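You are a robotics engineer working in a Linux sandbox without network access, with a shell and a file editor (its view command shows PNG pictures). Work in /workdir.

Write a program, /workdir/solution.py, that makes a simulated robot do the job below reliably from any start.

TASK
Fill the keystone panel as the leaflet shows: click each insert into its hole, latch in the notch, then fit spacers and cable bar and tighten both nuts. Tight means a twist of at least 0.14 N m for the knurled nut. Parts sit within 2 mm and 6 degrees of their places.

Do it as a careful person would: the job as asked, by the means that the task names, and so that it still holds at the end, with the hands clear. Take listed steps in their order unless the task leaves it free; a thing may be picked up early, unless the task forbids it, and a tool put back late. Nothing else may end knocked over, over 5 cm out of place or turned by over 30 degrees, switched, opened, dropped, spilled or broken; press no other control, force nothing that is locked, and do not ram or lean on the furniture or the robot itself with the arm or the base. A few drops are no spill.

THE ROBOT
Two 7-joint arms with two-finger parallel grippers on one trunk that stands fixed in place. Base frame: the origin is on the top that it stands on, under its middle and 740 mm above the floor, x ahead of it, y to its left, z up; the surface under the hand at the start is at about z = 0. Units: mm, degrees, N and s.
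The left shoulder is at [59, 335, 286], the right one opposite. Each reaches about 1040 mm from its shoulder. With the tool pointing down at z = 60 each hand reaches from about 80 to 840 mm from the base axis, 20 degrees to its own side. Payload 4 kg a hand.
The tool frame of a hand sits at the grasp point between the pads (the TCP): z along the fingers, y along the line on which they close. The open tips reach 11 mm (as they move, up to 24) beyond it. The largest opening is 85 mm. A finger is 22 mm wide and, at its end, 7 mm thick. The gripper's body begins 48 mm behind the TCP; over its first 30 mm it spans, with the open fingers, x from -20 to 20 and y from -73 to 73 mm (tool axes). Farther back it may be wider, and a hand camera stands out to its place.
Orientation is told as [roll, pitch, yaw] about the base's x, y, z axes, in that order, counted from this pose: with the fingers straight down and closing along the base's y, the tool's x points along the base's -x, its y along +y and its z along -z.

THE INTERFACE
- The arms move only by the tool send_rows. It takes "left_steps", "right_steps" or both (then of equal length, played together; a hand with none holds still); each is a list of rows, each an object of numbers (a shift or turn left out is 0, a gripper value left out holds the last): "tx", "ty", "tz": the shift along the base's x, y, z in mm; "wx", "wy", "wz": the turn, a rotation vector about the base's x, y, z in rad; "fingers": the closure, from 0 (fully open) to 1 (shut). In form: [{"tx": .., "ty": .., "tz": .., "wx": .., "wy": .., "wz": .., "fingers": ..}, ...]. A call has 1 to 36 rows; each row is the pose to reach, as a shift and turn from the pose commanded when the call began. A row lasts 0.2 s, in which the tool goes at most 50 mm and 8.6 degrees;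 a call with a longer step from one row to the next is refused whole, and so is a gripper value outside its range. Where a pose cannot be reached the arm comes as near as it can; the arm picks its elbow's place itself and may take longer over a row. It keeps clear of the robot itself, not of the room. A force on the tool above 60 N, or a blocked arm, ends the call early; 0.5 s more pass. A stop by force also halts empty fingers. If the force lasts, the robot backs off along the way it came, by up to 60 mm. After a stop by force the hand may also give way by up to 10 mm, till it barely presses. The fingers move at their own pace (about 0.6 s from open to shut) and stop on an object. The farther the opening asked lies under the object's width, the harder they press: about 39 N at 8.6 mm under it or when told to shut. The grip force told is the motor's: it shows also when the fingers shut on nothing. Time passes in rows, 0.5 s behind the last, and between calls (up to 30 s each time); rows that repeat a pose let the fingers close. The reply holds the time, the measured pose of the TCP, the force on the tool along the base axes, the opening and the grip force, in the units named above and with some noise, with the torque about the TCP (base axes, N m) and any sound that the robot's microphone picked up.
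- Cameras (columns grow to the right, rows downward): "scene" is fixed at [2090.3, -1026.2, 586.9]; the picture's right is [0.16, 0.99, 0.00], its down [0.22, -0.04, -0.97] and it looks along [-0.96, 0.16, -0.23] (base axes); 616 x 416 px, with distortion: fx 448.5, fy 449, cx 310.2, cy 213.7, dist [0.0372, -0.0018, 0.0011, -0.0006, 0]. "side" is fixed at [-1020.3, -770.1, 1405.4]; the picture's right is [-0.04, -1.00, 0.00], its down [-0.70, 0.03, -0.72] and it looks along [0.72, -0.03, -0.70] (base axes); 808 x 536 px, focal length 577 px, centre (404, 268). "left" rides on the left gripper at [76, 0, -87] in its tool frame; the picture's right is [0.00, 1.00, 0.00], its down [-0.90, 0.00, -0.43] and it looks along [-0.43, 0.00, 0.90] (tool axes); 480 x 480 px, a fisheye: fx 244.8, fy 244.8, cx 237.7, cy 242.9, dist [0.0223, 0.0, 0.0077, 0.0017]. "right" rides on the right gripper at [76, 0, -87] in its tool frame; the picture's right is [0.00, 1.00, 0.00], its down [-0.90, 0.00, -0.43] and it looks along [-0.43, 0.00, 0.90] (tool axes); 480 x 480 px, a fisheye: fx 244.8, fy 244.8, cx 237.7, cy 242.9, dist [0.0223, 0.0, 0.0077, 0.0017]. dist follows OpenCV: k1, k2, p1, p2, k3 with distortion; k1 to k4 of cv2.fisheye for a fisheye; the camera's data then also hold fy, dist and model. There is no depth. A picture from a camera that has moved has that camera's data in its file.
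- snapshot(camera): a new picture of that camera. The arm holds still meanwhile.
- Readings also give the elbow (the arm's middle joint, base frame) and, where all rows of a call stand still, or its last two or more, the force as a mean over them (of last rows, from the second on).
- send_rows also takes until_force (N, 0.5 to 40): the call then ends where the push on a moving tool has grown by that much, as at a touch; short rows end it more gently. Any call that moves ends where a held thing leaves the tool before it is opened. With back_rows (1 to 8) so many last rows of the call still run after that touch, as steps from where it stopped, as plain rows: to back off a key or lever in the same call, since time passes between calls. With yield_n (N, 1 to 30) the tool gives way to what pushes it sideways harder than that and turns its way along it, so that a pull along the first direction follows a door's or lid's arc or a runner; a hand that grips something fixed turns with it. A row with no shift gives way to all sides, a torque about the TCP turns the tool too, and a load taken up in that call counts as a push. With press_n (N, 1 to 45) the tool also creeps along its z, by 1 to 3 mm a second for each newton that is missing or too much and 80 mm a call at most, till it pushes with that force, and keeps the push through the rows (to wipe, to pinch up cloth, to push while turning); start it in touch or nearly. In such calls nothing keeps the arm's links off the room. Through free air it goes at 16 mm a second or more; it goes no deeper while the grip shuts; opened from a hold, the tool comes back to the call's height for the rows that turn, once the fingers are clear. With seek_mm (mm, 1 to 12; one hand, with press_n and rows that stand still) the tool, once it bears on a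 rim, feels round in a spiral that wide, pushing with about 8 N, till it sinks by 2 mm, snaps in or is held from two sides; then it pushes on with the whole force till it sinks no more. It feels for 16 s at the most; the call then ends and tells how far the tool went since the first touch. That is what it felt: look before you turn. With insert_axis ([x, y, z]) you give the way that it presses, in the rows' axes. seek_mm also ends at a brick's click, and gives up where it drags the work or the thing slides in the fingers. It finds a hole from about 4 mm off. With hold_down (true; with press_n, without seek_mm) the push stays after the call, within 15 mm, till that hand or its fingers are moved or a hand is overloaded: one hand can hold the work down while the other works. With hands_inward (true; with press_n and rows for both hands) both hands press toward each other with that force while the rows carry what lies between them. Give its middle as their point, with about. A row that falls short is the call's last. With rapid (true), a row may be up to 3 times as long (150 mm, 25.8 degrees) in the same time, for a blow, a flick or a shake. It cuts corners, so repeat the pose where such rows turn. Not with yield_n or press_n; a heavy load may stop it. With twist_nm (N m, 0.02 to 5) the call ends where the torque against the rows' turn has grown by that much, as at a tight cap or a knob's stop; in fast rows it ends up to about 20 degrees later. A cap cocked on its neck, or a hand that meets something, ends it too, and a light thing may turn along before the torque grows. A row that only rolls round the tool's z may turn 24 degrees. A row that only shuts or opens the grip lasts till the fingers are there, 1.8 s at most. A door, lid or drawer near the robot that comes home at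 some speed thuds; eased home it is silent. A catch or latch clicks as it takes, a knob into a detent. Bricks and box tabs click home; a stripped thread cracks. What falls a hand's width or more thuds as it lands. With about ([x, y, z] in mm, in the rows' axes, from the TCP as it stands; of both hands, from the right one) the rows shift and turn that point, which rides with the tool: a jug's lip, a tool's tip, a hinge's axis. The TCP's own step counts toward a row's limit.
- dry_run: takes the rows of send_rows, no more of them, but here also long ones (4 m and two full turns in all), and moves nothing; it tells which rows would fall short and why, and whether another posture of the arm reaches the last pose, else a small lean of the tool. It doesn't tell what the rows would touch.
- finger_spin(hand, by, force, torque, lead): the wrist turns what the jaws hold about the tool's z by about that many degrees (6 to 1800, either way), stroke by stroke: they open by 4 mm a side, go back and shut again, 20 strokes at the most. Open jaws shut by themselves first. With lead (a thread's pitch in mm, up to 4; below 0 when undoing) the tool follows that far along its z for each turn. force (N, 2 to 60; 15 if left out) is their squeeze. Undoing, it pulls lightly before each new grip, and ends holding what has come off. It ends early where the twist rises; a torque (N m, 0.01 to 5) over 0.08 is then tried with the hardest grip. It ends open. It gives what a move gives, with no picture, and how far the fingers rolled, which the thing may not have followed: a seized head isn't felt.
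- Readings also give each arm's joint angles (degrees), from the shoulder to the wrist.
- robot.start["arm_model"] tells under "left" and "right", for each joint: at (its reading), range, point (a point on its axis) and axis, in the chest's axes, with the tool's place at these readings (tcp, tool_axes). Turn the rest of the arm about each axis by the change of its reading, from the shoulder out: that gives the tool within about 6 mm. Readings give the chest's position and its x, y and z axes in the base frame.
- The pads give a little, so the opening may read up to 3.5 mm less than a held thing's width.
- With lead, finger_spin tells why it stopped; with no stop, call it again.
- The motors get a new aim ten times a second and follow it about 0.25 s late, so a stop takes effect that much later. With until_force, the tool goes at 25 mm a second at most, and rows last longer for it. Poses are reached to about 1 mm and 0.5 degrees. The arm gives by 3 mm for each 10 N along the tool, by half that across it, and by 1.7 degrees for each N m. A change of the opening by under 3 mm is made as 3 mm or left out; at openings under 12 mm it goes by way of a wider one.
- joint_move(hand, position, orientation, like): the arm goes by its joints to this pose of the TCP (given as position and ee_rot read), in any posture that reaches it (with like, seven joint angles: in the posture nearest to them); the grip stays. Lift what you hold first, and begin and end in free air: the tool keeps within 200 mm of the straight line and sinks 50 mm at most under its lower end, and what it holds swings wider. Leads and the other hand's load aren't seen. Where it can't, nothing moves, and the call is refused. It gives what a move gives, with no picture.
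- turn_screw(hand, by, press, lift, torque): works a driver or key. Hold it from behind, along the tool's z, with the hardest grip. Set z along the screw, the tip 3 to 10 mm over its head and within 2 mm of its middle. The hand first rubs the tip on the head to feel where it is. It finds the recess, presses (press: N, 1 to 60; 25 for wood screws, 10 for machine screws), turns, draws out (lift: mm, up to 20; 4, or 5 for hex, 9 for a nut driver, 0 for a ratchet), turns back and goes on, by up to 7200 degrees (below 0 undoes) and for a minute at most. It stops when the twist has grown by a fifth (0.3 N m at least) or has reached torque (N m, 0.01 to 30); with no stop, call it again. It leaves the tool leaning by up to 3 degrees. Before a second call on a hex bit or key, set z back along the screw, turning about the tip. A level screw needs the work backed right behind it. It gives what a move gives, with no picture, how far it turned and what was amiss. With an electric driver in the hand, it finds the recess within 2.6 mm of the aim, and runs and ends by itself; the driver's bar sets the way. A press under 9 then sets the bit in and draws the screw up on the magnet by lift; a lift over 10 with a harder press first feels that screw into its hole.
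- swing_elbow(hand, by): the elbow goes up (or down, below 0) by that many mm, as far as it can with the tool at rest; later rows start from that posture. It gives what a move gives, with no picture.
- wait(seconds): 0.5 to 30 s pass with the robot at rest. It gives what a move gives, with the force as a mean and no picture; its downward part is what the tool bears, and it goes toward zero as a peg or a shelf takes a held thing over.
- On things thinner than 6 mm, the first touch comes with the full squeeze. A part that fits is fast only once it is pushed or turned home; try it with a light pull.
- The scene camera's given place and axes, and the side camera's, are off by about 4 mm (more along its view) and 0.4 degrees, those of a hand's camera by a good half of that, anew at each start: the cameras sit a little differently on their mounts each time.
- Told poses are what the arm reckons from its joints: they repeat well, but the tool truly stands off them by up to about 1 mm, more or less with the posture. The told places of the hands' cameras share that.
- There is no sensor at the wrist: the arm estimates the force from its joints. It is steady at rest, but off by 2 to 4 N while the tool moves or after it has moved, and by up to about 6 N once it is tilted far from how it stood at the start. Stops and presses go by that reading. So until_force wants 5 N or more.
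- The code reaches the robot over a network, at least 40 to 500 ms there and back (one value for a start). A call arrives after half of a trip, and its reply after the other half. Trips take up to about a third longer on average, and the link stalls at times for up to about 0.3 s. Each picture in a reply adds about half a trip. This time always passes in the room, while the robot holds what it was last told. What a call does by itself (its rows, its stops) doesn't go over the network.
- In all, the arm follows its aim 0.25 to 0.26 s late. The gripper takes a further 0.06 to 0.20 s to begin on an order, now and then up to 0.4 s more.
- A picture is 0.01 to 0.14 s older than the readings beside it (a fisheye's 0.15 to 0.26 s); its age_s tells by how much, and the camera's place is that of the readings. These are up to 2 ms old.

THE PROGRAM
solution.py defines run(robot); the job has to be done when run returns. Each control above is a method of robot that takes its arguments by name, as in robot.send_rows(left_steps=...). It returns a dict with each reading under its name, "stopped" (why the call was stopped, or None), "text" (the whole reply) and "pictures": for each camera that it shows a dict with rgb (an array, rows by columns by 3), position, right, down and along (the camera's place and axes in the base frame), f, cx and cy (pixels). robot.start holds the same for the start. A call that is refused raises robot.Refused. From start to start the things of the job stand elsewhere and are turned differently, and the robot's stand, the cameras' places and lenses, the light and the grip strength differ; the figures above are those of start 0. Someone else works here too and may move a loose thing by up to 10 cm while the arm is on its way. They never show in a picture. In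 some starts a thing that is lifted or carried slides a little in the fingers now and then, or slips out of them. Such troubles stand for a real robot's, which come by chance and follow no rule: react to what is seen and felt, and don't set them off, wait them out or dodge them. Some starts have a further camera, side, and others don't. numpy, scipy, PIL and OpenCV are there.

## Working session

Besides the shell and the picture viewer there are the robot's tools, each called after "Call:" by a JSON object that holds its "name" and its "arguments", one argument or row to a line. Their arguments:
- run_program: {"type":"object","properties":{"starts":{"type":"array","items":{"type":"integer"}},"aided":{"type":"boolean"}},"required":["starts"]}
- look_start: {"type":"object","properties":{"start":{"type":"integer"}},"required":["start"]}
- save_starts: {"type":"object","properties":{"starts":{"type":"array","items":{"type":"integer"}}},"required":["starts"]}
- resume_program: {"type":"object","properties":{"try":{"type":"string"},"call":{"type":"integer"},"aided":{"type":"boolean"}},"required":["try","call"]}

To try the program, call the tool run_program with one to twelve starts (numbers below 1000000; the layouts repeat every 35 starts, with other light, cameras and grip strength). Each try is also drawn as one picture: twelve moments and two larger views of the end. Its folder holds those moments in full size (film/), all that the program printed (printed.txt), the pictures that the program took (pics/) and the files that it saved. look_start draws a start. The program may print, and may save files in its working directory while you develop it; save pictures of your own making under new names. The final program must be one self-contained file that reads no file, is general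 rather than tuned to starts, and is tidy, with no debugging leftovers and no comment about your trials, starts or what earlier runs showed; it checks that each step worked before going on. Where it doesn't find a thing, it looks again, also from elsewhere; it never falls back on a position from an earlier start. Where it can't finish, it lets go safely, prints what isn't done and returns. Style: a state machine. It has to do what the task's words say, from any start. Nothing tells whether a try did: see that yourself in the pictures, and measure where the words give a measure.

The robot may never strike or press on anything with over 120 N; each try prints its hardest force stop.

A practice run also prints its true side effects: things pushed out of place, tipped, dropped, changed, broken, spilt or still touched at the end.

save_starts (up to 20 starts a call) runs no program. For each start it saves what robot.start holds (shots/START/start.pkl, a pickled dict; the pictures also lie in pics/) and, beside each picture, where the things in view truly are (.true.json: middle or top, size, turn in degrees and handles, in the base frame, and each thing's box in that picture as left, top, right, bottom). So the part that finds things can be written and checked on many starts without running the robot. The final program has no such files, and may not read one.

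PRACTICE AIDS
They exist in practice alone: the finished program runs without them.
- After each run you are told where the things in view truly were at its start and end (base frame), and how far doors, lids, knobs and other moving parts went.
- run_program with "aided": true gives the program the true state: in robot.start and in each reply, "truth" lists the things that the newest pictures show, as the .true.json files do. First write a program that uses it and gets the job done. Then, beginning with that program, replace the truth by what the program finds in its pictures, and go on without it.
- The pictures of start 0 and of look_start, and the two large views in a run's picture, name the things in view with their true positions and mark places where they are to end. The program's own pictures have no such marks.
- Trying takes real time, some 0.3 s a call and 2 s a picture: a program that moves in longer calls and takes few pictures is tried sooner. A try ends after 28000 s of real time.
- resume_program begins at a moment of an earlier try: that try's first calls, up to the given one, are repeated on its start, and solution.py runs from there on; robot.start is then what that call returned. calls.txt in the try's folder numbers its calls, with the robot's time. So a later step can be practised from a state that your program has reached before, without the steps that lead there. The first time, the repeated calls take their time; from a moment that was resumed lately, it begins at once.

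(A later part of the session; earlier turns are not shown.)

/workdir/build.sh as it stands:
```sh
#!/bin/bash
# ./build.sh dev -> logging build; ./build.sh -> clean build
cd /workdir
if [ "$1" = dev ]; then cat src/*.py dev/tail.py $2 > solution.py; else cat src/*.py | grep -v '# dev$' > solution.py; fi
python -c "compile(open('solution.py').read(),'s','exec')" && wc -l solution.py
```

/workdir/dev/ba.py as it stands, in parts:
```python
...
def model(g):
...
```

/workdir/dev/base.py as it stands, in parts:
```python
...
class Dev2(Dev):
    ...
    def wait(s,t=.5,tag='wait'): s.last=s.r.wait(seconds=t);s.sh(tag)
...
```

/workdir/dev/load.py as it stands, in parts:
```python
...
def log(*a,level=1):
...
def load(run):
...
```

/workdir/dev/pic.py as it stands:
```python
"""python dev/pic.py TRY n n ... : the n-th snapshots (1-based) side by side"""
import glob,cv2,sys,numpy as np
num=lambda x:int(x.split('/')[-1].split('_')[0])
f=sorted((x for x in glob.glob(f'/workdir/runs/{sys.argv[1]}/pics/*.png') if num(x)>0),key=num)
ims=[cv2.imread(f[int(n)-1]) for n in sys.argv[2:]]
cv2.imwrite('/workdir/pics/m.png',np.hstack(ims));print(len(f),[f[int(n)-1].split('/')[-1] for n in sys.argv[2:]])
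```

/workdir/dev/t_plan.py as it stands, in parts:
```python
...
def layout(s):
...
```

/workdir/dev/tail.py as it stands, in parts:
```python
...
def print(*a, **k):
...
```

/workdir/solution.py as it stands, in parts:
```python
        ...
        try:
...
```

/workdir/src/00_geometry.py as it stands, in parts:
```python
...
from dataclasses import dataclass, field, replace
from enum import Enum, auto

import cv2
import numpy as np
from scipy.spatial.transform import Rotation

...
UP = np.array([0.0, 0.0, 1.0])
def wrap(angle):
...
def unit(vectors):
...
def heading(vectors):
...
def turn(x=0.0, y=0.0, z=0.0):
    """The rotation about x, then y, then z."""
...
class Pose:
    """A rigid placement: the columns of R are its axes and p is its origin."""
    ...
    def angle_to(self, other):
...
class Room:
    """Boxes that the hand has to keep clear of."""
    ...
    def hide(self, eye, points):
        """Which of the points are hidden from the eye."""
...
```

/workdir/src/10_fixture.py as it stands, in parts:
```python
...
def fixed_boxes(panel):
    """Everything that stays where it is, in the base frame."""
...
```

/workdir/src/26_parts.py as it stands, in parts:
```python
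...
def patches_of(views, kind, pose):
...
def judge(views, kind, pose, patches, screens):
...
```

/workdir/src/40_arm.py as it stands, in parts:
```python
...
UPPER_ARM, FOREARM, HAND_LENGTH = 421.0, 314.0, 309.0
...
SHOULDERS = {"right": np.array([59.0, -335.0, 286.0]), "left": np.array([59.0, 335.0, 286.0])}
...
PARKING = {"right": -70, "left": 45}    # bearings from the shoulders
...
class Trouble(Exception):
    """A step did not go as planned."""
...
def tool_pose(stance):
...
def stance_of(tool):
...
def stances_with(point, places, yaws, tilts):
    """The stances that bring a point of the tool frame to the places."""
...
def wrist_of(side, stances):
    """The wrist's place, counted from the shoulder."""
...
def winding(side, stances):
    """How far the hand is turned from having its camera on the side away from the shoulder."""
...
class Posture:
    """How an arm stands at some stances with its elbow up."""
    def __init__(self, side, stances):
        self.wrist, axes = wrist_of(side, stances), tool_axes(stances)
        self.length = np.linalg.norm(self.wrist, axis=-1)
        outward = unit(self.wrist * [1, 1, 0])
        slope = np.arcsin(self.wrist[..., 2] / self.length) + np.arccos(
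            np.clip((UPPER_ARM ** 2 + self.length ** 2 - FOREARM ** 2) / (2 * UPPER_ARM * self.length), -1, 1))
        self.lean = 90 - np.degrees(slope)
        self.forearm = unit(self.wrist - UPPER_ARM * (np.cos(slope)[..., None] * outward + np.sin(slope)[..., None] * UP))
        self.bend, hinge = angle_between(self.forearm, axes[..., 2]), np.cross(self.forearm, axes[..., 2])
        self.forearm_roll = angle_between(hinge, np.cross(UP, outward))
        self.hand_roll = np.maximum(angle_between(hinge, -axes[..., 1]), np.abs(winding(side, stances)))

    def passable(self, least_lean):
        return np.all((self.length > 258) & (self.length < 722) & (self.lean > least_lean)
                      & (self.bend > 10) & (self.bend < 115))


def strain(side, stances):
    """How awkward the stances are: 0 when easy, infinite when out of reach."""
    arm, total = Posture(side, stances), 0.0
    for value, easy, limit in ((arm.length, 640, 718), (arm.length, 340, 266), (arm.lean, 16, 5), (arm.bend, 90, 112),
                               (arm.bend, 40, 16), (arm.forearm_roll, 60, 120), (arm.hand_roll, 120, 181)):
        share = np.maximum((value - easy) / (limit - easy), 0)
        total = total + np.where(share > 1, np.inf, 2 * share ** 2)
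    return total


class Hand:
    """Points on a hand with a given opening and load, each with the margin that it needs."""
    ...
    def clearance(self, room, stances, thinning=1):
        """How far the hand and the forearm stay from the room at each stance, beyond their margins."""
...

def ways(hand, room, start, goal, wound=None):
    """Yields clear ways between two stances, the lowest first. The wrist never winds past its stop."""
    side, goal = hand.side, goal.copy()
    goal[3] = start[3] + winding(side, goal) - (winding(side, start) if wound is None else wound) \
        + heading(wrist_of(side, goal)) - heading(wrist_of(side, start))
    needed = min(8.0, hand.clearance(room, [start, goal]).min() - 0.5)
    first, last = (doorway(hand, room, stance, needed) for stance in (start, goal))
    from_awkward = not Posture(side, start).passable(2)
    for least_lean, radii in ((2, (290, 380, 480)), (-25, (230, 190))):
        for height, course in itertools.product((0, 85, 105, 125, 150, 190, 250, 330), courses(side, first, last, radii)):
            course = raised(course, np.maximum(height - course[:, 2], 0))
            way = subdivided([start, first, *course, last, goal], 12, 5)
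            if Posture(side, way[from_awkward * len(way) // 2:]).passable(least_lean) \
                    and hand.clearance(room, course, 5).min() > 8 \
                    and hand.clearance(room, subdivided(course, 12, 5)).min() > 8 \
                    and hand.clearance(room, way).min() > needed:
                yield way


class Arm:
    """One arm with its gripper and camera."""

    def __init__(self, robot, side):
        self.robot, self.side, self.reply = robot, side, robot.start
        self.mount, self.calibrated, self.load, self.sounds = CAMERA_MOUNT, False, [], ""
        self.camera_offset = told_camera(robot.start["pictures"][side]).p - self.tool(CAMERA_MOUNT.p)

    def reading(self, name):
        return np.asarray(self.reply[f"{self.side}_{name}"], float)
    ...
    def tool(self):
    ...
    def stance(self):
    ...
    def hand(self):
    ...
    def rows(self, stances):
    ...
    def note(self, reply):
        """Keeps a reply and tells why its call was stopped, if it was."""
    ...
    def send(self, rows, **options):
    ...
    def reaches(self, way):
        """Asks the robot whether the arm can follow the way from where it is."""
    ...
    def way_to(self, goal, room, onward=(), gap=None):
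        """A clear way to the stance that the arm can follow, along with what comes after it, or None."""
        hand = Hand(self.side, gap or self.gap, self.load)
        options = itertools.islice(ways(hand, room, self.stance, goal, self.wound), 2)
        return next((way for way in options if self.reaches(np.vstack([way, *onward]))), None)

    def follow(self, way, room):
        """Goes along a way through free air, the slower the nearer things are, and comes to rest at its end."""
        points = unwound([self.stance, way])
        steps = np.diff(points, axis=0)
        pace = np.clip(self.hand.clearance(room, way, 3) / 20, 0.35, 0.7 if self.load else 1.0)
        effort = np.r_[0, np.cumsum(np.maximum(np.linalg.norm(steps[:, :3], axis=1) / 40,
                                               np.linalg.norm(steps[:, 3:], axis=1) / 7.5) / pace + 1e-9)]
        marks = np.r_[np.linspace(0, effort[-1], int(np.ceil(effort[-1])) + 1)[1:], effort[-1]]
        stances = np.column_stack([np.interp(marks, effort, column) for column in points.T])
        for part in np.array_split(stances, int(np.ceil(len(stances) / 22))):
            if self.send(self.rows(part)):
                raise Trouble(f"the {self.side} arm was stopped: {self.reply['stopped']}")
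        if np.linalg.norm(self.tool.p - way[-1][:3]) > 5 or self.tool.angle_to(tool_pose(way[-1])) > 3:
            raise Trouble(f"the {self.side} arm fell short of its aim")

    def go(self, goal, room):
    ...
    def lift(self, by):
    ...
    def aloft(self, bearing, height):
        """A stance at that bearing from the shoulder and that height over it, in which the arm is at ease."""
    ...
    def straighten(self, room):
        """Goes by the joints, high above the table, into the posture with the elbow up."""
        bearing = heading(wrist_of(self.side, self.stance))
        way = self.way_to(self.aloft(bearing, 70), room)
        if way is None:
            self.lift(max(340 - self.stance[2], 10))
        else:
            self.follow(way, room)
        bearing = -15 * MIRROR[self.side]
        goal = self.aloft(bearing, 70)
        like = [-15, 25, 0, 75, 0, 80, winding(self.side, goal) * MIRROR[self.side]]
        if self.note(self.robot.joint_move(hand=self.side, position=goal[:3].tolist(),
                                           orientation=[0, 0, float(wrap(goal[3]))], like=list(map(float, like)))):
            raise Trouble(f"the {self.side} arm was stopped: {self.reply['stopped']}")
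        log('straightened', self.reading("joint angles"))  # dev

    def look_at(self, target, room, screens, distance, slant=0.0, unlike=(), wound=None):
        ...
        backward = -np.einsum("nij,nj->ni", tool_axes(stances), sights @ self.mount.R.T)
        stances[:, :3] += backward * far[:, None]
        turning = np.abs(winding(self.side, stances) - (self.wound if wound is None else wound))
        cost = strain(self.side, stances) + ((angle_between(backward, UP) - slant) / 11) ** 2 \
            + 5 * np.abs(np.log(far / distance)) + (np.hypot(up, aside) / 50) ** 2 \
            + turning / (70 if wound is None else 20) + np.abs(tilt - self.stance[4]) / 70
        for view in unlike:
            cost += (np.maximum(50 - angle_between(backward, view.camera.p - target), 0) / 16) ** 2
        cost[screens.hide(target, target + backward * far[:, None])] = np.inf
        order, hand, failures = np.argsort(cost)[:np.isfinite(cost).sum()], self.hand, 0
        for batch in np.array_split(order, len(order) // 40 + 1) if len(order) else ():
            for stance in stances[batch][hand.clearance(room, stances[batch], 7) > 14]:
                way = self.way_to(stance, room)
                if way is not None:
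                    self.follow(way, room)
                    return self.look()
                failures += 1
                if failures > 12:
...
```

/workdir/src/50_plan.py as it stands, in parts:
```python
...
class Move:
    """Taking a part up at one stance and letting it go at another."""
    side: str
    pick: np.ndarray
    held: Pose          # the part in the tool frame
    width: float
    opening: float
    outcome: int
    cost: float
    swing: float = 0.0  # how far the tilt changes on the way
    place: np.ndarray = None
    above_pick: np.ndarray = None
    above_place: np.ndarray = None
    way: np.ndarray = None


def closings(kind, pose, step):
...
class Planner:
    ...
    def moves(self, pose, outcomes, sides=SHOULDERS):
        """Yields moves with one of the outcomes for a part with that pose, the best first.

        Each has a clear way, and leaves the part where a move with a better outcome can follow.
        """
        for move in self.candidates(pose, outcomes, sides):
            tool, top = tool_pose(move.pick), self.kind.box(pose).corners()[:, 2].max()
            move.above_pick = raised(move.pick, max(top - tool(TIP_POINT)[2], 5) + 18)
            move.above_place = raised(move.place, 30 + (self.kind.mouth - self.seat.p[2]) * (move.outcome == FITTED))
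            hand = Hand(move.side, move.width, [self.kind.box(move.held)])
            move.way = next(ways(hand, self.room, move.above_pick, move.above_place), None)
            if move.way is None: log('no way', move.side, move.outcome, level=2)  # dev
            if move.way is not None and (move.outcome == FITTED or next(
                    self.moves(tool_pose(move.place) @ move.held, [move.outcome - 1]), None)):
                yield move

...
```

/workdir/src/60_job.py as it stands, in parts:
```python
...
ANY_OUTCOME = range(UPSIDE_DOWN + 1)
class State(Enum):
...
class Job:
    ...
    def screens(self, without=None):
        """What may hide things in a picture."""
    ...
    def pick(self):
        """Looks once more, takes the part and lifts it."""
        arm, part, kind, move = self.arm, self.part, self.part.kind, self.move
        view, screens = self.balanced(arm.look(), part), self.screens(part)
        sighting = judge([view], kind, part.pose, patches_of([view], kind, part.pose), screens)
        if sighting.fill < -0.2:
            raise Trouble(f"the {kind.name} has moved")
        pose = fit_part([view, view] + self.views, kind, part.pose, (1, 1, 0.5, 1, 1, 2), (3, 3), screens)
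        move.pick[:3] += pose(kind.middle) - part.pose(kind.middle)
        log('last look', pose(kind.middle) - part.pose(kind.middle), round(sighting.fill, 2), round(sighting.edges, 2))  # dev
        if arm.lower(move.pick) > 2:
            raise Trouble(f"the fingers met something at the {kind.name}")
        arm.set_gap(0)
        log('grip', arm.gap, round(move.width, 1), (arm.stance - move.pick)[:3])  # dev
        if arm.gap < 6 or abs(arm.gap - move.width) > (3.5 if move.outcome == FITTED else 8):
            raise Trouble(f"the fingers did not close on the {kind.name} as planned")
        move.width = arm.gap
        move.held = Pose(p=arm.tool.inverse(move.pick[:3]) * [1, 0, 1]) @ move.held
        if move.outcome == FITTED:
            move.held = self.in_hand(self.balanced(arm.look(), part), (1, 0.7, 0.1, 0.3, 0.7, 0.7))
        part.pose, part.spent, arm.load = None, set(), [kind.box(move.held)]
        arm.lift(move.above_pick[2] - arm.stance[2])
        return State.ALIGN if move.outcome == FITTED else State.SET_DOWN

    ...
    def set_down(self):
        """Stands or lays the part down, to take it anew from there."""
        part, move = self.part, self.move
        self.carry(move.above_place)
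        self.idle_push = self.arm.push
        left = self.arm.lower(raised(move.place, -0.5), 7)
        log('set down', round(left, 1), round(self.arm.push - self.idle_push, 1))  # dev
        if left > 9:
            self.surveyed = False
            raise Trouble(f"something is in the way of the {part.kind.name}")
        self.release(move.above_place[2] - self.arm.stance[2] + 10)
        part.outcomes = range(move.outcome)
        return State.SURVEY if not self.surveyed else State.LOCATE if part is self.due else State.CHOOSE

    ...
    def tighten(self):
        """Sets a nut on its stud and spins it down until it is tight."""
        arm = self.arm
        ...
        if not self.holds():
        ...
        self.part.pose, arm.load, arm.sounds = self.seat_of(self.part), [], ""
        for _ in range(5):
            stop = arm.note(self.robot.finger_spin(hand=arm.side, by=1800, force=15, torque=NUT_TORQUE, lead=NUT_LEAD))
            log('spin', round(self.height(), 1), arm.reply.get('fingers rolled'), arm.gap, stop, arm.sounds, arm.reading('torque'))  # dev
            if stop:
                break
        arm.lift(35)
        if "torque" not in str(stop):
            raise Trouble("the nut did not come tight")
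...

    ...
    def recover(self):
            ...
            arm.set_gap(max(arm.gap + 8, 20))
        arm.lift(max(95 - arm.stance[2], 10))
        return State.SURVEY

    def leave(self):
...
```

View /workdir/pics/m.png

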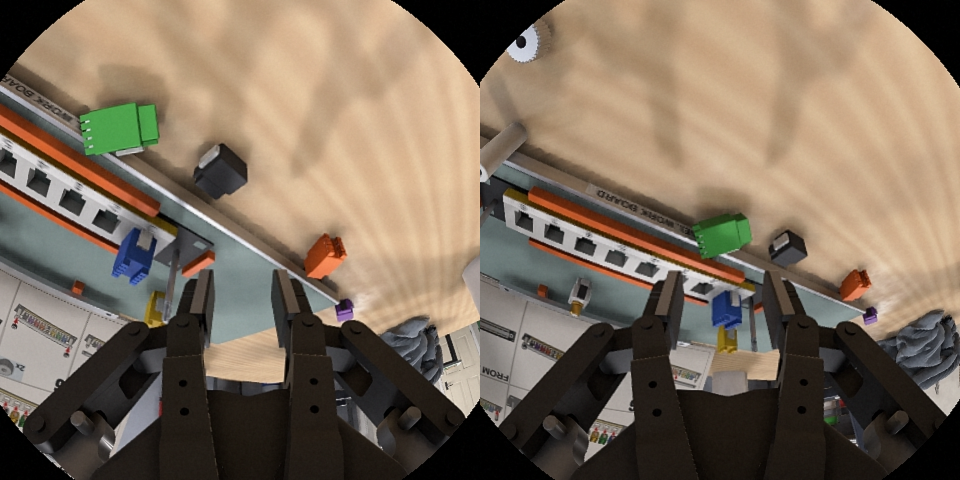

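```bash
cd /workdir && cp -r src /tmp/src_019 && python - <<'E'
import re
p='src/40_arm.py';s=open(p).read()
def rep(a,b):
    global s
    assert s.count(a)==1,(s.count(a),a)
    s=s.replace(a,b)
rep('''        self.lean = 90 - np.degrees(slope)
        self.forearm = unit(self.wrist - UPPER_ARM * (np.cos(slope)[..., None] * outward + np.sin(slope)[..., None] * UP))
''','''        self.lean = 90 - np.degrees(slope)
        self.elbow = UPPER_ARM * (np.cos(slope)[..., None] * outward + np.sin(slope)[..., None] * UP)
        self.forearm = unit(self.wrist - self.elbow)
''')
rep('''        return np.all((self.length > 258) & (self.length < 722) & (self.lean > least_lean)
                      & (self.bend > 10) & (self.bend < 115))
''','''        return (self.length > 258) & (self.length < 722) & (self.lean > least_lean) & (self.bend > 10) & (self.bend < 115)
''')
rep('''(arm.bend, 40, 16), (arm.forearm_roll, 60, 120), (arm.hand_roll, 120, 181)):''',
    '''(arm.bend, 40, 16), (arm.forearm_roll, 60, 120), (arm.hand_roll, 120, 181),
                               (np.abs(heading(arm.wrist)), 90, 160)):''')
rep('''def ways(hand, room, start, goal, wound=None):
    """Yields clear ways between two stances, the lowest first. The wrist never winds past its stop."""''',
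'''def ways(hand, room, start, goal, wound=None):
    """Yields clear ways up, across and down between two stances, the lowest first. The wrist never winds past its stop."""''')
rep("Posture(side, way[from_awkward * len(way) // 2:]).passable(least_lean) \\","Posture(side, way[from_awkward * len(way) // 2:]).passable(least_lean).all() \\")
rep('''class Arm:
''','''def polar(side, stance, wound):
    """A stance as the wrist's bearing, radius and height from the shoulder, the winding and the tilt."""
    wrist = wrist_of(side, stance)
    return np.array([heading(wrist), np.hypot(*wrist[:2]), wrist[2], wound, stance[4]])


def from_polar(side, nodes):
    bearing, radius, height, wound, tilt = nodes.T
    wrists = np.c_[radius * np.cos(np.radians(bearing)), radius * np.sin(np.radians(bearing)), height]
    return stances_with(-HAND_LENGTH * UP, SHOULDERS[side] + wrists, bearing + 180 + wound, tilt)


def detours(hand, room, start, goal, wound):
    """Yields clear ways between two stances over a map of places round the shoulder, the shortest first."""
    side, needed = hand.side, min(8.0, hand.clearance(room, [start, goal]).min() - 0.5)
    ends = np.array([polar(side, start, wound), polar(side, goal, winding(side, goal))])
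    random, spans = np.random.default_rng(0), np.vstack([ends, ends * [1, 1, 1, 0.5, 0]])
    nodes = random.uniform(spans.min(0) - [25, 0, 0, 25, 10], spans.max(0) + [25, 0, 0, 25, 10], (500, 5))
    nodes[:, 1:3] = random.uniform((180, 60), (660, 450), (500, 2))
    nodes = np.vstack([ends + [0, 0, 40, 0, 0], ends + [0, -60, 60, 0, 0], ends + [0, 0, 90, 0, 0], nodes])
    stances = from_polar(side, nodes)
    nodes = np.vstack([ends, nodes[Posture(side, stances).passable(-25) & (hand.clearance(room, stances, 3) > 16)][:90]])
    steps = np.abs(nodes[:, None] - nodes) / [1.2, 12, 12, 5, 2.5]
    ease = 1 + np.minimum(strain(side, from_polar(side, nodes)), 4) / 2
    lengths = (np.linalg.norm(steps, axis=-1) + 4) * (ease[:, None] + ease)

    def stretch(a, b):
        return from_polar(side, np.linspace(nodes[a], nodes[b], int(steps[a, b].max()) + 2))

    @cache
    def is_clear(a, b):
        way = stretch(a, b)
        away = np.linalg.norm(way[:, None, :3] - [start[:3], goal[:3]], axis=-1).min(1)
        return np.all(Posture(side, way).passable(-25) | (away < 80)) \\
            and all(np.all(hand.clearance(room, way, thinning) > np.minimum(needed + away / 8, 12)) for thinning in (7, 1))

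    for _ in range(500):
        path, onward = [0], dijkstra(lengths, indices=1, return_predecessors=True)[1]
        while path[-1] != 1:
            if onward[path[-1]] < 0:
                return
            path.append(onward[path[-1]])
        edges = list(zip(path, path[1:]))
        blocked = next((edge for edge in edges if not is_clear(*sorted(edge))), None)
        if blocked is None:
            yield np.vstack([stretch(*edge) for edge in edges])
            blocked = max(edges, key=lambda edge: lengths[edge])
        lengths[blocked] = lengths[blocked[::-1]] = np.inf


class Arm:
''')
rep('''        hand = Hand(self.side, gap or self.gap, self.load)
        options = itertools.islice(ways(hand, room, self.stance, goal, self.wound), 2)
        return next((way for way in options if self.reaches(np.vstack([way, *onward]))), None)
''','''        task = Hand(self.side, gap or self.gap, self.load), room, self.stance, goal, self.wound
        options = itertools.chain(itertools.islice(ways(*task), 2), itertools.islice(detours(*task), 2))
        return next((way for way in options if self.reaches(np.vstack([way, *onward]))), None)
''')
rep('''        marks = np.r_[np.linspace(0, effort[-1], int(np.ceil(effort[-1])) + 1)[1:], effort[-1]]
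        stances = np.column_stack([np.interp(marks, effort, column) for column in points.T])
        for part in np.array_split(stances, int(np.ceil(len(stances) / 22))):
            if self.send(self.rows(part)):
                raise Trouble(f"the {self.side} arm was stopped: {self.reply['stopped']}")
        if np.linalg.norm(self.tool.p - way[-1][:3]) > 5 or self.tool.angle_to(tool_pose(way[-1])) > 3:
            raise Trouble(f"the {self.side} arm fell short of its aim")
''','''        marks = np.linspace(0, effort[-1], int(np.ceil(effort[-1])) + 1)[1:]
        stances = np.column_stack([np.interp(marks, effort, column) for column in points.T])
        for part in np.array_split(stances, int(np.ceil(len(stances) / 21))):
            if self.send(self.rows(part[[*range(len(part)), -1]])):
                raise Trouble(f"the {self.side} arm was stopped: {self.reply['stopped']}")
            self.catch_up(part[-1])
            self.raise_elbow()

    def catch_up(self, stance):
        """Makes good a small lag behind the stance."""
        for shift, angle in ((25, 12), (3, 1)):
            lag = np.linalg.norm(self.tool.p - stance[:3]), self.tool.angle_to(tool_pose(stance))
            if lag[0] > 3 or lag[1] > 1: log('lag', np.round(lag, 1), self.reading("joint angles"), self.reply['text'][-200:].replace(chr(10), ' '))  # dev
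            if lag[0] > shift or lag[1] > angle:
                raise Trouble(f"the {self.side} arm fell short of its aim")
            if lag[0] > 3 or lag[1] > 1:
                self.note(self.robot.wait(seconds=0.5))

    def raise_elbow(self):
        sag = Posture(self.side, self.stance).elbow[2] + SHOULDERS[self.side][2] - self.reading("elbow")[2]
        if sag > 30:
            before = self.reading("joint angles")  # dev
            self.note(self.robot.swing_elbow(hand=self.side, by=float(sag)))
            log('elbow', round(sag), before.round(), self.reading("joint angles").round(), self.reply['stopped'])  # dev
''')
rep('''        bearing = heading(wrist_of(self.side, self.stance))
        way = self.way_to(self.aloft(bearing, 70), room)
''','''        way = self.way_to(self.aloft(np.clip(heading(wrist_of(self.side, self.stance)), -60, 60), 70), room)
''')
rep('''        cost[screens.hide(target, target + backward * far[:, None])] = np.inf
''','''        cost += 30 * screens.hide(target + 5 * UP, target + backward * far[:, None])
''')
open(p,'w').write(s)
p='src/00_geometry.py';s=open(p).read()
rep("from enum import Enum, auto\n","from enum import Enum, auto\nfrom functools import cache\n")
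rep("from scipy.spatial","from scipy.sparse.csgraph import dijkstra\nfrom scipy.spatial")
open(p,'w').write(s)
E
cat > dev/t_ways.py <<'E'
exec(open('/workdir/dev/t_plan.py').read().split("if __name__")[0])
def fk(model,J):
    R=np.eye(3);t=np.zeros(3)
    for at,q,pt,ax in zip(model['at'],J,model['point'],model['axis']):
        r=Rotation.from_rotvec(np.radians(q-at)*np.array(ax)).as_matrix();pt=np.array(pt)
        t=R@(pt-r@pt)+t;R=R@r
    return Pose(R@np.array(model['tool_axes']).T,R@np.array(model['tcp'])+t+[0,0,285.7])
M=pickle.load(open('/workdir/shots/14/start.pkl','rb'))['arm_model']
if __name__=='__main__':
  for s,side,J in ((14,'left',[89,62,33,52,-25,59,-20]),(25,'left',[78,72,27,39,-5,31,-30]),(30,'left',[68,72,44,32,-33,72,-33]),(24,'right',[137,37,14,138,22,30,-161]),(14,'right',[0,-55,-119,128,-17,57,-119])):
    P,parts=layout(s);room=Room(fixed_boxes(P)+[q[0].box(q[1],2.5) for q in parts])
    st=stance_of(fk(M[side],J));w=winding(side,st);b=PARKING[side]
    goal=np.r_[SHOULDERS[side]+turn(z=b)@[450,0,25],b+180+np.clip(w,-110,110),0]
    h=Hand(side,40);t=time.time();n=len(list(itertools.islice(ways(h,room,st,goal,w),2)));print(s,side,st.round(),'templates',n,f'{time.time()-t:.1f}s')
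    t=time.time()
    for way in itertools.islice(detours(h,room,st,goal,w),2):
        a=Posture(side,way);print('  detour',len(way),f'{time.time()-t:.1f}s z {way[:,2].min():.0f}..{way[:,2].max():.0f} len {a.length.max():.0f} lean {a.lean.min():.0f} bend {a.bend.max():.0f} clear {h.clearance(room,way).min():.0f}',wrap(way[0]-st).round(),wrap(way[-1]-goal).round())
    print('  ',f'{time.time()-t:.1f}s')
E
python dev/t_ways.py
```

```text
14 left [ 263. -366.   85. -224.   15.] templates 0 0.2s
  detour 105 0.3s z 85..334 len 670 lean 20 bend 91 clear 13 [-0.  0.  0.  0.  0.] [-0.  0.  0.  0.  0.]
  detour 106 0.4s z 85..334 len 670 lean 20 bend 91 clear 13 [-0.  0.  0.  0.  0.] [-0.  0.  0.  0.  0.]
   0.4s
25 left [ 446. -479.   99. -225.   45.] templates 0 0.1s
  detour 112 0.2s z 99..405 len 700 lean 20 bend 79 clear 18 [-0.  0. -0.  0.  0.] [-0.  0.  0.  0.  0.]
  detour 114 0.3s z 99..405 len 700 lean 20 bend 79 clear 18 [-0.  0. -0.  0.  0.] [-0.  0.  0.  0.  0.]
   0.3s
30 left [ 507. -286.   77. -195.   15.] templates 0 0.1s
  detour 115 0.6s z 77..399 len 712 lean 20 bend 99 clear -1 [0. 0. 0. 0. 0.] [-0.  0.  0.  0.  0.]
  detour 114 0.6s z 77..399 len 712 lean 20 bend 99 clear -1 [0. 0. 0. 0. 0.] [-0.  0.  0.  0.  0.]
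   0.6s
24 right [  38. -140.   41. -195.   29.] templates 0 0.2s
  detour 168 0.7s z 41..311 len 560 lean 3 bend 79 clear 9 [-0.  0.  0.  0.  0.] [0. 0. 0. 0. 0.]
  detour 168 1.0s z 41..311 len 560 lean 3 bend 79 clear 9 [-0.  0.  0.  0.  0.] [0. 0. 0. 0. 0.]
   1.0s
14 right [  11. -186.   90. -195.   45.] templates 0 0.2s
  detour 182 1.6s z 90..330 len 560 lean -3 bend 79 clear 22 [-0. -0.  0.  0.  0.] [0. 0. 0. 0. 0.]
  detour 181 1.8s z 90..311 len 560 lean -3 bend 79 clear 13 [-0. -0.  0.  0.  0.] [0. 0. 0. 0. 0.]
   1.9s
```

```bash
cd /workdir && python - <<'E'
p='src/40_arm.py';s=open(p).read()
def rep(a,b):
    global s
    assert s.count(a)==1,(s.count(a),a)
    s=s.replace(a,b)
a=s.index("        marks = np.linspace(0, effort[-1]");b=s.index("    def raise_elbow")
s=s[:a]+'''        marks = np.linspace(0, effort[-1], int(np.ceil(effort[-1])) + 1)
        stances = np.column_stack([np.interp(marks, effort, column) for column in points.T])
        for part in np.array_split(np.arange(1, len(marks)), int(np.ceil(len(marks) / 21))):
            if self.send(self.rows(stances[[part[0] - 1, *part, part[-1]]])):
                raise Trouble(f"the {self.side} arm was stopped: {self.reply['stopped']}")
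            lag = np.linalg.norm(self.tool.p - stances[part[-1], :3]), self.tool.angle_to(tool_pose(stances[part[-1]]))
            if lag[0] > 2 or lag[1] > 1: log('lag', np.round(lag, 1), self.reading("joint angles"), self.reply['text'][-200:].replace(chr(10), ' '))  # dev
            if lag[0] > 5 or lag[1] > 3:
                raise Trouble(f"the {self.side} arm fell short of its aim")
            self.raise_elbow()

'''+s[b:]
rep('''    def raise_elbow(self):
''','''    def raise_elbow(self):
        """Swings the elbow back up where the arm has let it drift aside."""
''')
open(p,'w').write(s)

p='src/60_job.py';s=open(p).read()
rep('''        sighting = judge([view], kind, part.pose, patches_of([view], kind, part.pose), screens)
        if sighting.fill < -0.2:
            raise''','''        sighting = judge([view], kind, part.pose, patches_of([view], kind, part.pose), screens)
        if sighting.fill < -0.2 and sighting.edges < 0.2 and part.setbacks < 3:
            log('last look', round(sighting.fill, 2), round(sighting.edges, 2))  # dev
            raise''')
rep('''        arm.lift(max(95 - arm.stance[2], 10))
        return State.SURVEY
''','''        if arm.stance[2] < 85:
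            arm.lift(95 - arm.stance[2])
        return State.SURVEY
''')
open(p,'w').write(s)
E
sed -n '/def recover/,/def leave/p' src/60_job.py; grep -v claim runs/019_start25/log.txt | sed -n 55,100p | cut -c1-170
```

```text
    def recover(self):
        """Puts a held part back where it came from, or backs away with an empty hand and looks round anew."""
        arm, part, move = self.arm, self.part, self.move
        if self.troubles > (MOST_TROUBLES if self.panel else 2):
            return State.LEAVE
        arm.note(self.robot.wait(seconds=0.5))
        if self.panel is None:
            return State.PREPARE
        if part and not part.fitted:
            part.setbacks += 1
        if self.holds():
            arm.lift(max(move.above_place[2] - arm.stance[2], 10))
            if arm.twisted or move.place is move.pick:
                arm.straighten(self.room)
            move.place, move.above_place, move.outcome = move.pick, move.above_pick, len(ANY_OUTCOME)
            return State.SET_DOWN
        arm.load = []
        if arm.gap < 30:
            arm.set_gap(max(arm.gap + 8, 20))
        if arm.stance[2] < 85:
            arm.lift(95 - arm.stance[2])
        return State.SURVEY

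    def leave(self):
SURVEY blue jack call 169 pic 39 t 251.1 cpu 19 right J[-73  72 -66 122  19  51 102]
    survey 10 [('blu', (-16, 81, 22)), ('gre', (-279, 83, 23)), ('yel', (-140, 74, 31)), ('coa', (28, 74, 31)), ('ora', (-150, -58, 17)), ('red', (322, 27, 10)), ('pur', 
CHOOSE blue jack call 199 pic 49 t 280.1 cpu 27 right J[-28  40 -80 127  32  52  78]
LOCATE blue jack call 199 pic 49 t 280.1 cpu 27 right J[-28  40 -80 127  32  52  78]
    sighting [-15.7  80.8  22.9] tilt 91 yaw 157 e 0.60 f 1.42 lead 171 err [-0.1 -0.3 -0.1] true tilt 90 yaw 15.0
PLAN blue jack call 209 pic 52 t 300.7 cpu 28 right J[-27  32 -24 129   2  45 -28]
    move right out 2 pick [ 343. -297.   43.  278.  -25.] place [ 325. -287.   42.  105.  -26.] w 20 o 34 c 4.3
PICK blue jack call 212 pic 52 t 310.6 cpu 31 right J[  3  37 -38 130  58  53  10]
    last look [ 0.01 -0.01  0.06] 1.32 0.5
    grip 20.0 20.0 [ 0.23 -0.13  0.36]
SET_DOWN blue jack call 217 pic 53 t 317.1 cpu 31 right J[  3  37 -39 130  59  54   9]
!! SET_DOWN: the right arm was stopped: stopped in row 6 (right hand): the held thing left the tool; the commanded pose is now the measured one
RECOVER blue jack call 220 pic 53 t 323.6 cpu 31 right J[-17  38 -26 114   8  56 -26]
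SURVEY blue jack call 223 pic 53 t 327.1 cpu 31 right J[-17  36 -26 113   8  58 -26]
    survey 10 [('blu', (-33, 78, 23)), ('gre', (-280, 83, 23)), ('yel', (-140, 74, 31)), ('coa', (28, 74, 31)), ('ora', (-150, -58, 17)), ('red', (322, 27, 10)), ('pur', 
CHOOSE blue jack call 253 pic 63 t 357.6 cpu 42 right J[  77   10   -1  127    0   42 -124]
LOCATE blue jack call 253 pic 63 t 357.6 cpu 42 right J[  77   10   -1  127    0   42 -124]
    sighting [-33.4  77.9  23. ] tilt 91 yaw 30 e 0.54 f 1.41 lead 206 err [0.4 0.2 0. ] true tilt 90 yaw 74.0
PLAN blue jack call 262 pic 66 t 378.4 cpu 42 right J[  8  29 -24 135  32  46   1]
    no way left 1
    change to left left out 1 pick [ 319. -283.   41.  -33.  -40.] place [ 214. -136.   42.  -30.   50.] w 20 o 43 c 38.0
    calibrated left 7 [ 296.28 -367.6    -0.03] -45.19 [-2.17 -0.92  0.87] (np.float64(0.6013908250674562), np.float64(2502.0))
LOCATE blue jack call 286 pic 73 t 415.6 cpu 45 left J[ 87  68  33  42 -22  64 -38]
    sighting [-33.8  77.2  23.2] tilt 90 yaw 24 e 0.56 f 1.43 lead 191 err [-0.7 -0.2  0.2] true tilt 90 yaw 74.0
PLAN blue jack call 295 pic 76 t 425.4 cpu 45 left J[ 82  59  34  66 -46  64 -87]
    no way left 1
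    move left out 1 pick [ 318. -283.   42.  -32.  -40.] place [ 214. -136.   42.  -30.   50.] w 20 o 43 c 24.8
PICK blue jack call 299 pic 76 t 440.0 cpu 47 left J[89 51 15 92 60 21 76]
    last look [ 0.04  0.16 -0.29] 0.88 0.34
    grip 20.0 20.0 [-0.79 -0.2   0.63]
SET_DOWN blue jack call 304 pic 77 t 447.8 cpu 47 left J[91 51 18 93 59 19 76]
    set down 2.0 4.4
LOCATE blue jack call 310 pic 77 t 460.1 cpu 47 left J[ 49  77 -36  41   4 108 138]
    sighting [-241.4   99.3   31.7] tilt 0 yaw 149 e 0.58 f 1.44 lead 148 err [-0.4 -0.3  0.7] true tilt 0 yaw 150.0
PLAN blue jack call 319 pic 80 t 471.6 cpu 48 left J[ 80  51  17  77 -10  78  13]
    move left out 0 pick [ 197. -126.   61.  329.    0.] place [ 237. -308.   61.  135.    0.] w 20 o 32 c 4.0
PICK blue jack call 323 pic 80 t 481.4 cpu 49 left J[ 58  39 -23  97  20  47 120]
    last look [ 0.   -0.03 -0.01] 1.39 0.61
    grip 20.0 20 [ 0.64 -0.14  0.31]
    in hand d [-0.54  0.01  0.01] rot [-0.   -0.38  0.01] e [ 0.6 42.6] err [-0.3 -0.4  0.6] true tilt 0 yaw 149.0
ALIGN blue jack call 329 pic 82 t 488.1 cpu 49 left J[ 59  40 -22  97  19  47 122]
    in hand d [-0.14  0.2   0.73] rot [-0.02  0.34  0.01] e [ 0.57 43.6 ] err [-0.7  0.1 -0.2] true tilt 0 yaw -45.0
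    panel [-0.3  -0.53 -0.02] -0.05 [  0.52 277.  ]
    aimed [0.39 0.16 2.4  0.02 0.22]
CLICK blue jack call 337 pic 83 t 504.5 cpu 49 left J[ 81  61  17  51 -16  70 -22]
    entered 2.8 6.2 [ 0.19 -0.34]
```

```bash
cd /workdir && python - <<'E'
def rep(a,b):
    global s
    assert s.count(a)==1,(s.count(a),a)
    s=s.replace(a,b)
p='src/50_plan.py';s=open(p).read()
rep('''            hand = Hand(move.side, move.width, [self.kind.box(move.held)])
            move.way = next(ways(hand, self.room, move.above_pick, move.above_place), None)
''','''            task = (Hand(move.side, move.width, [self.kind.box(move.held)]), self.room, move.above_pick, move.above_place,
                    winding(move.side, move.pick))
            move.way = next(itertools.chain(ways(*task), detours(*task)), None)
''')
rep('''    way: np.ndarray = None
''','''    way: np.ndarray = None
    undone: bool = False    # whether the part is on its way back to where it was taken
''')
open(p,'w').write(s)
p='src/40_arm.py';s=open(p).read()
rep("def ways(hand, room, start, goal, wound=None):","def ways(hand, room, start, goal, wound):")
rep('''    goal[3] = start[3] + winding(side, goal) - (winding(side, start) if wound is None else wound) \\
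        + heading(wrist_of(side, goal)) - heading(wrist_of(side, start))''',
'''    goal[3] = start[3] + winding(side, goal) - wound + heading(wrist_of(side, goal)) - heading(wrist_of(side, start))''')
rep("for _ in range(500):","for _ in range(300):")
open(p,'w').write(s)
p='src/60_job.py';s=open(p).read()
rep('''            if arm.twisted or move.place is move.pick:
                arm.straighten(self.room)
            move.place, move.above_place, move.outcome = move.pick, move.above_pick, len(ANY_OUTCOME)
''','''            if arm.twisted or move.undone:
                arm.straighten(self.room)
            move.place, move.above_place, move.undone = move.pick, move.above_pick, True
''')
rep("        part.outcomes = range(move.outcome)\n","        part.outcomes = ANY_OUTCOME if move.undone else range(move.outcome)\n")
rep('''            if stop:
                break
        arm.lift(35)
''','''            if stop or arm.gap < self.move.width or self.height() < -2:
                break
        arm.lift(35)
''')
open(p,'w').write(s)
E
grep -h "spin" runs/019_*/log.txt | cut -c1-130 | head -8; ./build.sh dev; time python dev/t_plan.py "[14,24,25,30]"
```

```text
    spin 1.4 950.0 29.7 None  [ 0.12  0.18 -0.16]
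    spin -1.0 900.0 29.0 None  [ 0.13 -0.08 -0.11]
    spin -3.0 321.0 29.0 the twist at the wrist rose to the torque asked for  [ 0.03  0.07 -0.04]
    spin 3.1 920.0 30.8 None  [ 0.01 -0.04 -0.07]
    spin 1.2 900.0 30.8 None  [-0.09  0.   -0.14]
    spin 0.2 336.0 30.4 the twist at the wrist rose to the torque asked for  [ 0.3   0.08 -0.05]
    spin 3.5 950.0 29.6 None  [ 0.04 -0.14 -0.07]
    spin 1.8 900.0 29.2 None  [-0.32 -0.02 -0.04]
2041 solution.py
14: blu<44s>[2 -25>-25 c12][1 -45>45 c18][L0 c8] gre[L2 -8>-8][1 -40>50 c8][L0 c8] yel[L0] coa[L0] ora<4s>[L2 -25>-25 c8][1 -40>50 c9][L0 c9] red[2 -15>-15][1 -40>50 c14][L0 c9] pur[2 -8>-8 c9][1 -40>50 c10][0 -13>-13 c5] bla[2 8>8][1 -35>55 c9][0 -13>-13 c4] spa[1 -25>-25 c9][L0 c8] spa[0 -7>-7 c4] cab[L0 c8] nut[1 -8>-8][L0 c8] nut[L1 8>8 c11][0 c6] 28 65s
24: blu[2 -25>-25][1 -35>55 c18][L0 c11] gre<4s>[L2 0>0][L1 -35>55 c12][L0] yel[L0 7>7 c3] coa[0 -13>-13 c6] ora[1 -35>55 c9][0 -7>-7] red[1 -40>50 c9][0 -7>-7] bla[2 -25>-25][1 -35>55][0 -7>-7] spa[1 -8>-8 c11][L0 7>7 c9] spa[0 -7>-7] cab[0 -7>-7] nut[1 0>0 c13][L0 c9] nut 22 18s
25: blu[2 0>0 c8][1 -35>55 c16][L0 c9] gre<20s>[L2 -8>-8][L1 -35>55 c14][L0] yel[L0 7>7 c3] coa[0 -13>-13 c6] ora[2 0>0][1 -40>50][0 -7>-7] red[1 -35>-35 c9][0 -7>-7] pur[1 -40>50][0 -7>-7] bla[1 -45>45 c8][0 -7>-7] spa[L0 13>13 c12] spa cab[0 -7>-7] nut[1 0>0 c13][L0 c9] nut[1 -15>-15] 24 35s
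30: blu[1 -35>55 c13][L0 c8] gre[L2 -15>-15][L1 -40>50 c8][L0] yel[L0] coa[L0] ora[L2 0>0][1 -40>50 c8][0 -7>-7 c3] red[2 -25>-25][1 -40>50][0 -7>-7] pur[2 -45>-45 c18][1 -40>50][0 -7>-7] bla[1 -35>55 c8][0 -7>-7] spa[1 0>0 c11][L0 c8] spa[0 -7>-7 c3] cab[0 -7>-7 c3] nut[1 -8>-8 c10][L0 c8] nut[1 -15>-15] 26 18s
real	2m17.332s
user	2m28.278s
sys	0m0.314s
```

```bash
cd /workdir && grep -h "spin\|nut on" runs/019_*/log.txt runs/017*/log.txt runs/018*/log.txt | awk '{ if ($1=="nut") printf "\non %s p%s:", $3,$4; else printf " %s(%s,%s)", $2,$3,$4 }'; echo; grep -n "NUT_KIND =" -A3 src/12_shapes.py; grep -n "_KIND\b.*=\|_KINDS =" -A2 src/12_shapes.py | cut -c1-200 | head -40
```

```text
on 4.9 p2.9: 1.4(950.0,29.7) -1.0(900.0,29.0) -3.0(321.0,29.0)
on 4.6 p2.4: 3.1(920.0,30.8) 1.2(900.0,30.8) 0.2(336.0,30.4)
on 5.5 p3.9: 3.5(950.0,29.6) 1.8(900.0,29.2) 0.9(296.0,29.2)
on 5.4 p3.3: 3.8(920.0,29.2) 2.0(900.0,29.2) 0.7(322.0,29.2)
on 5.3 p5.0: 4.2(950.0,29.7) 1.1(900.0,30.4) 0.8(328.0,29.7)
on 5.0 p5.1: 3.6(920.0,30.8) 2.2(900.0,30.8) 1.4(322.0,30.4)
on 5.6 p1.2: 1.4(950.0,29.6) -0.6(900.0,30.4) -1.5(322.0,29.6)
on 4.1 p-2.8: 1.1(920.0,30.8) -1.4(900.0,30.4) -3.7(322.0,30.4)
on 5.1 p2.9: 3.7(860.0,30.4) 1.4(900.0,29.4) 0.1(399.0,29.4)
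on 5.8 p3.0: 4.0(920.0,29.4) 2.1(900.0,29.4) 1.4(322.0,29.4)
on 4.8 p2.2: 2.0(950.0,29.5) -0.5(900.0,29.5) -0.9(322.0,29.5)
on 5.0 p4.5: 3.8(890.0,30.7) 2.9(900.0,30.7) 2.9(373.0,30.5)
on 7.0 p-1.5: 3.8(950.0,30.4) 2.1(900.0,29.5) 1.1(296.0,29.3)
on 5.5 p4.1: 3.5(930.0,29.5) 2.2(900.0,29.3) 2.1(321.0,29.3)
on 5.6 p1.2: 1.8(950.0,29.3) 0.6(900.0,29.3) -0.2(321.0,29.3)
on 5.4 p5.3: 3.0(920.0,29.3) 1.0(900.0,29.3) 0.5(322.0,29.3)
on 5.0 p4.7: 2.2(950.0,30.8) -0.1(900.0,30.8) -0.8(322.0,30.4)
on 5.2 p4.9: 3.6(920.0,30.8) 1.2(900.0,30.8) 0.9(331.0,30.4)
171:NUT_KIND = Kind("nut", NUT, "pale", (20, 20, 15), (5, 15), 4.5, STUD_TOP, True)
165:INSERT_KINDS = [Kind(f"{paint} jack", jack_shape(paint), paint, (16.6, 20, 34), (9, 31), 22, FRAME_TOP)
166-                for paint in ("blue", "green", "yellow", "orange", "red", "purple")]
167-INSERT_KINDS.insert(3, Kind("coax coupler", COAX, "pale", (16.6, 20, 34), (9, 22), 12, FRAME_TOP))
--
169:SPACER_KIND = Kind("spacer", SPACER, "pale", (14, 14, 40), (4, 36), 22, STUD_TOP, True)
170:BAR_KIND = Kind("cable bar", BAR, "pale", (244, 16, 6), (0, 6), -1.5, STUD_TOP)
171:NUT_KIND = Kind("nut", NUT, "pale", (20, 20, 15), (5, 15), 4.5, STUD_TOP, True)
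```

```bash
cd /workdir && python - <<'E'
def rep(a,b):
    global s
    assert s.count(a)==1,(s.count(a),a)
    s=s.replace(a,b)
p='src/60_job.py';s=open(p).read()
rep('''        for _ in range(5):
            stop = arm.note(''','''        for height in (3, 1, 1, 1, 1):
            stop = arm.note(''')
rep('''            if stop or arm.gap < self.move.width or self.height() < -2:
                break
''','''            if stop or arm.gap < self.move.width:
                break
            arm.lift(height - self.height())
''')
open(p,'w').write(s)
E
./build.sh dev
```

```text
2042 solution.py
```

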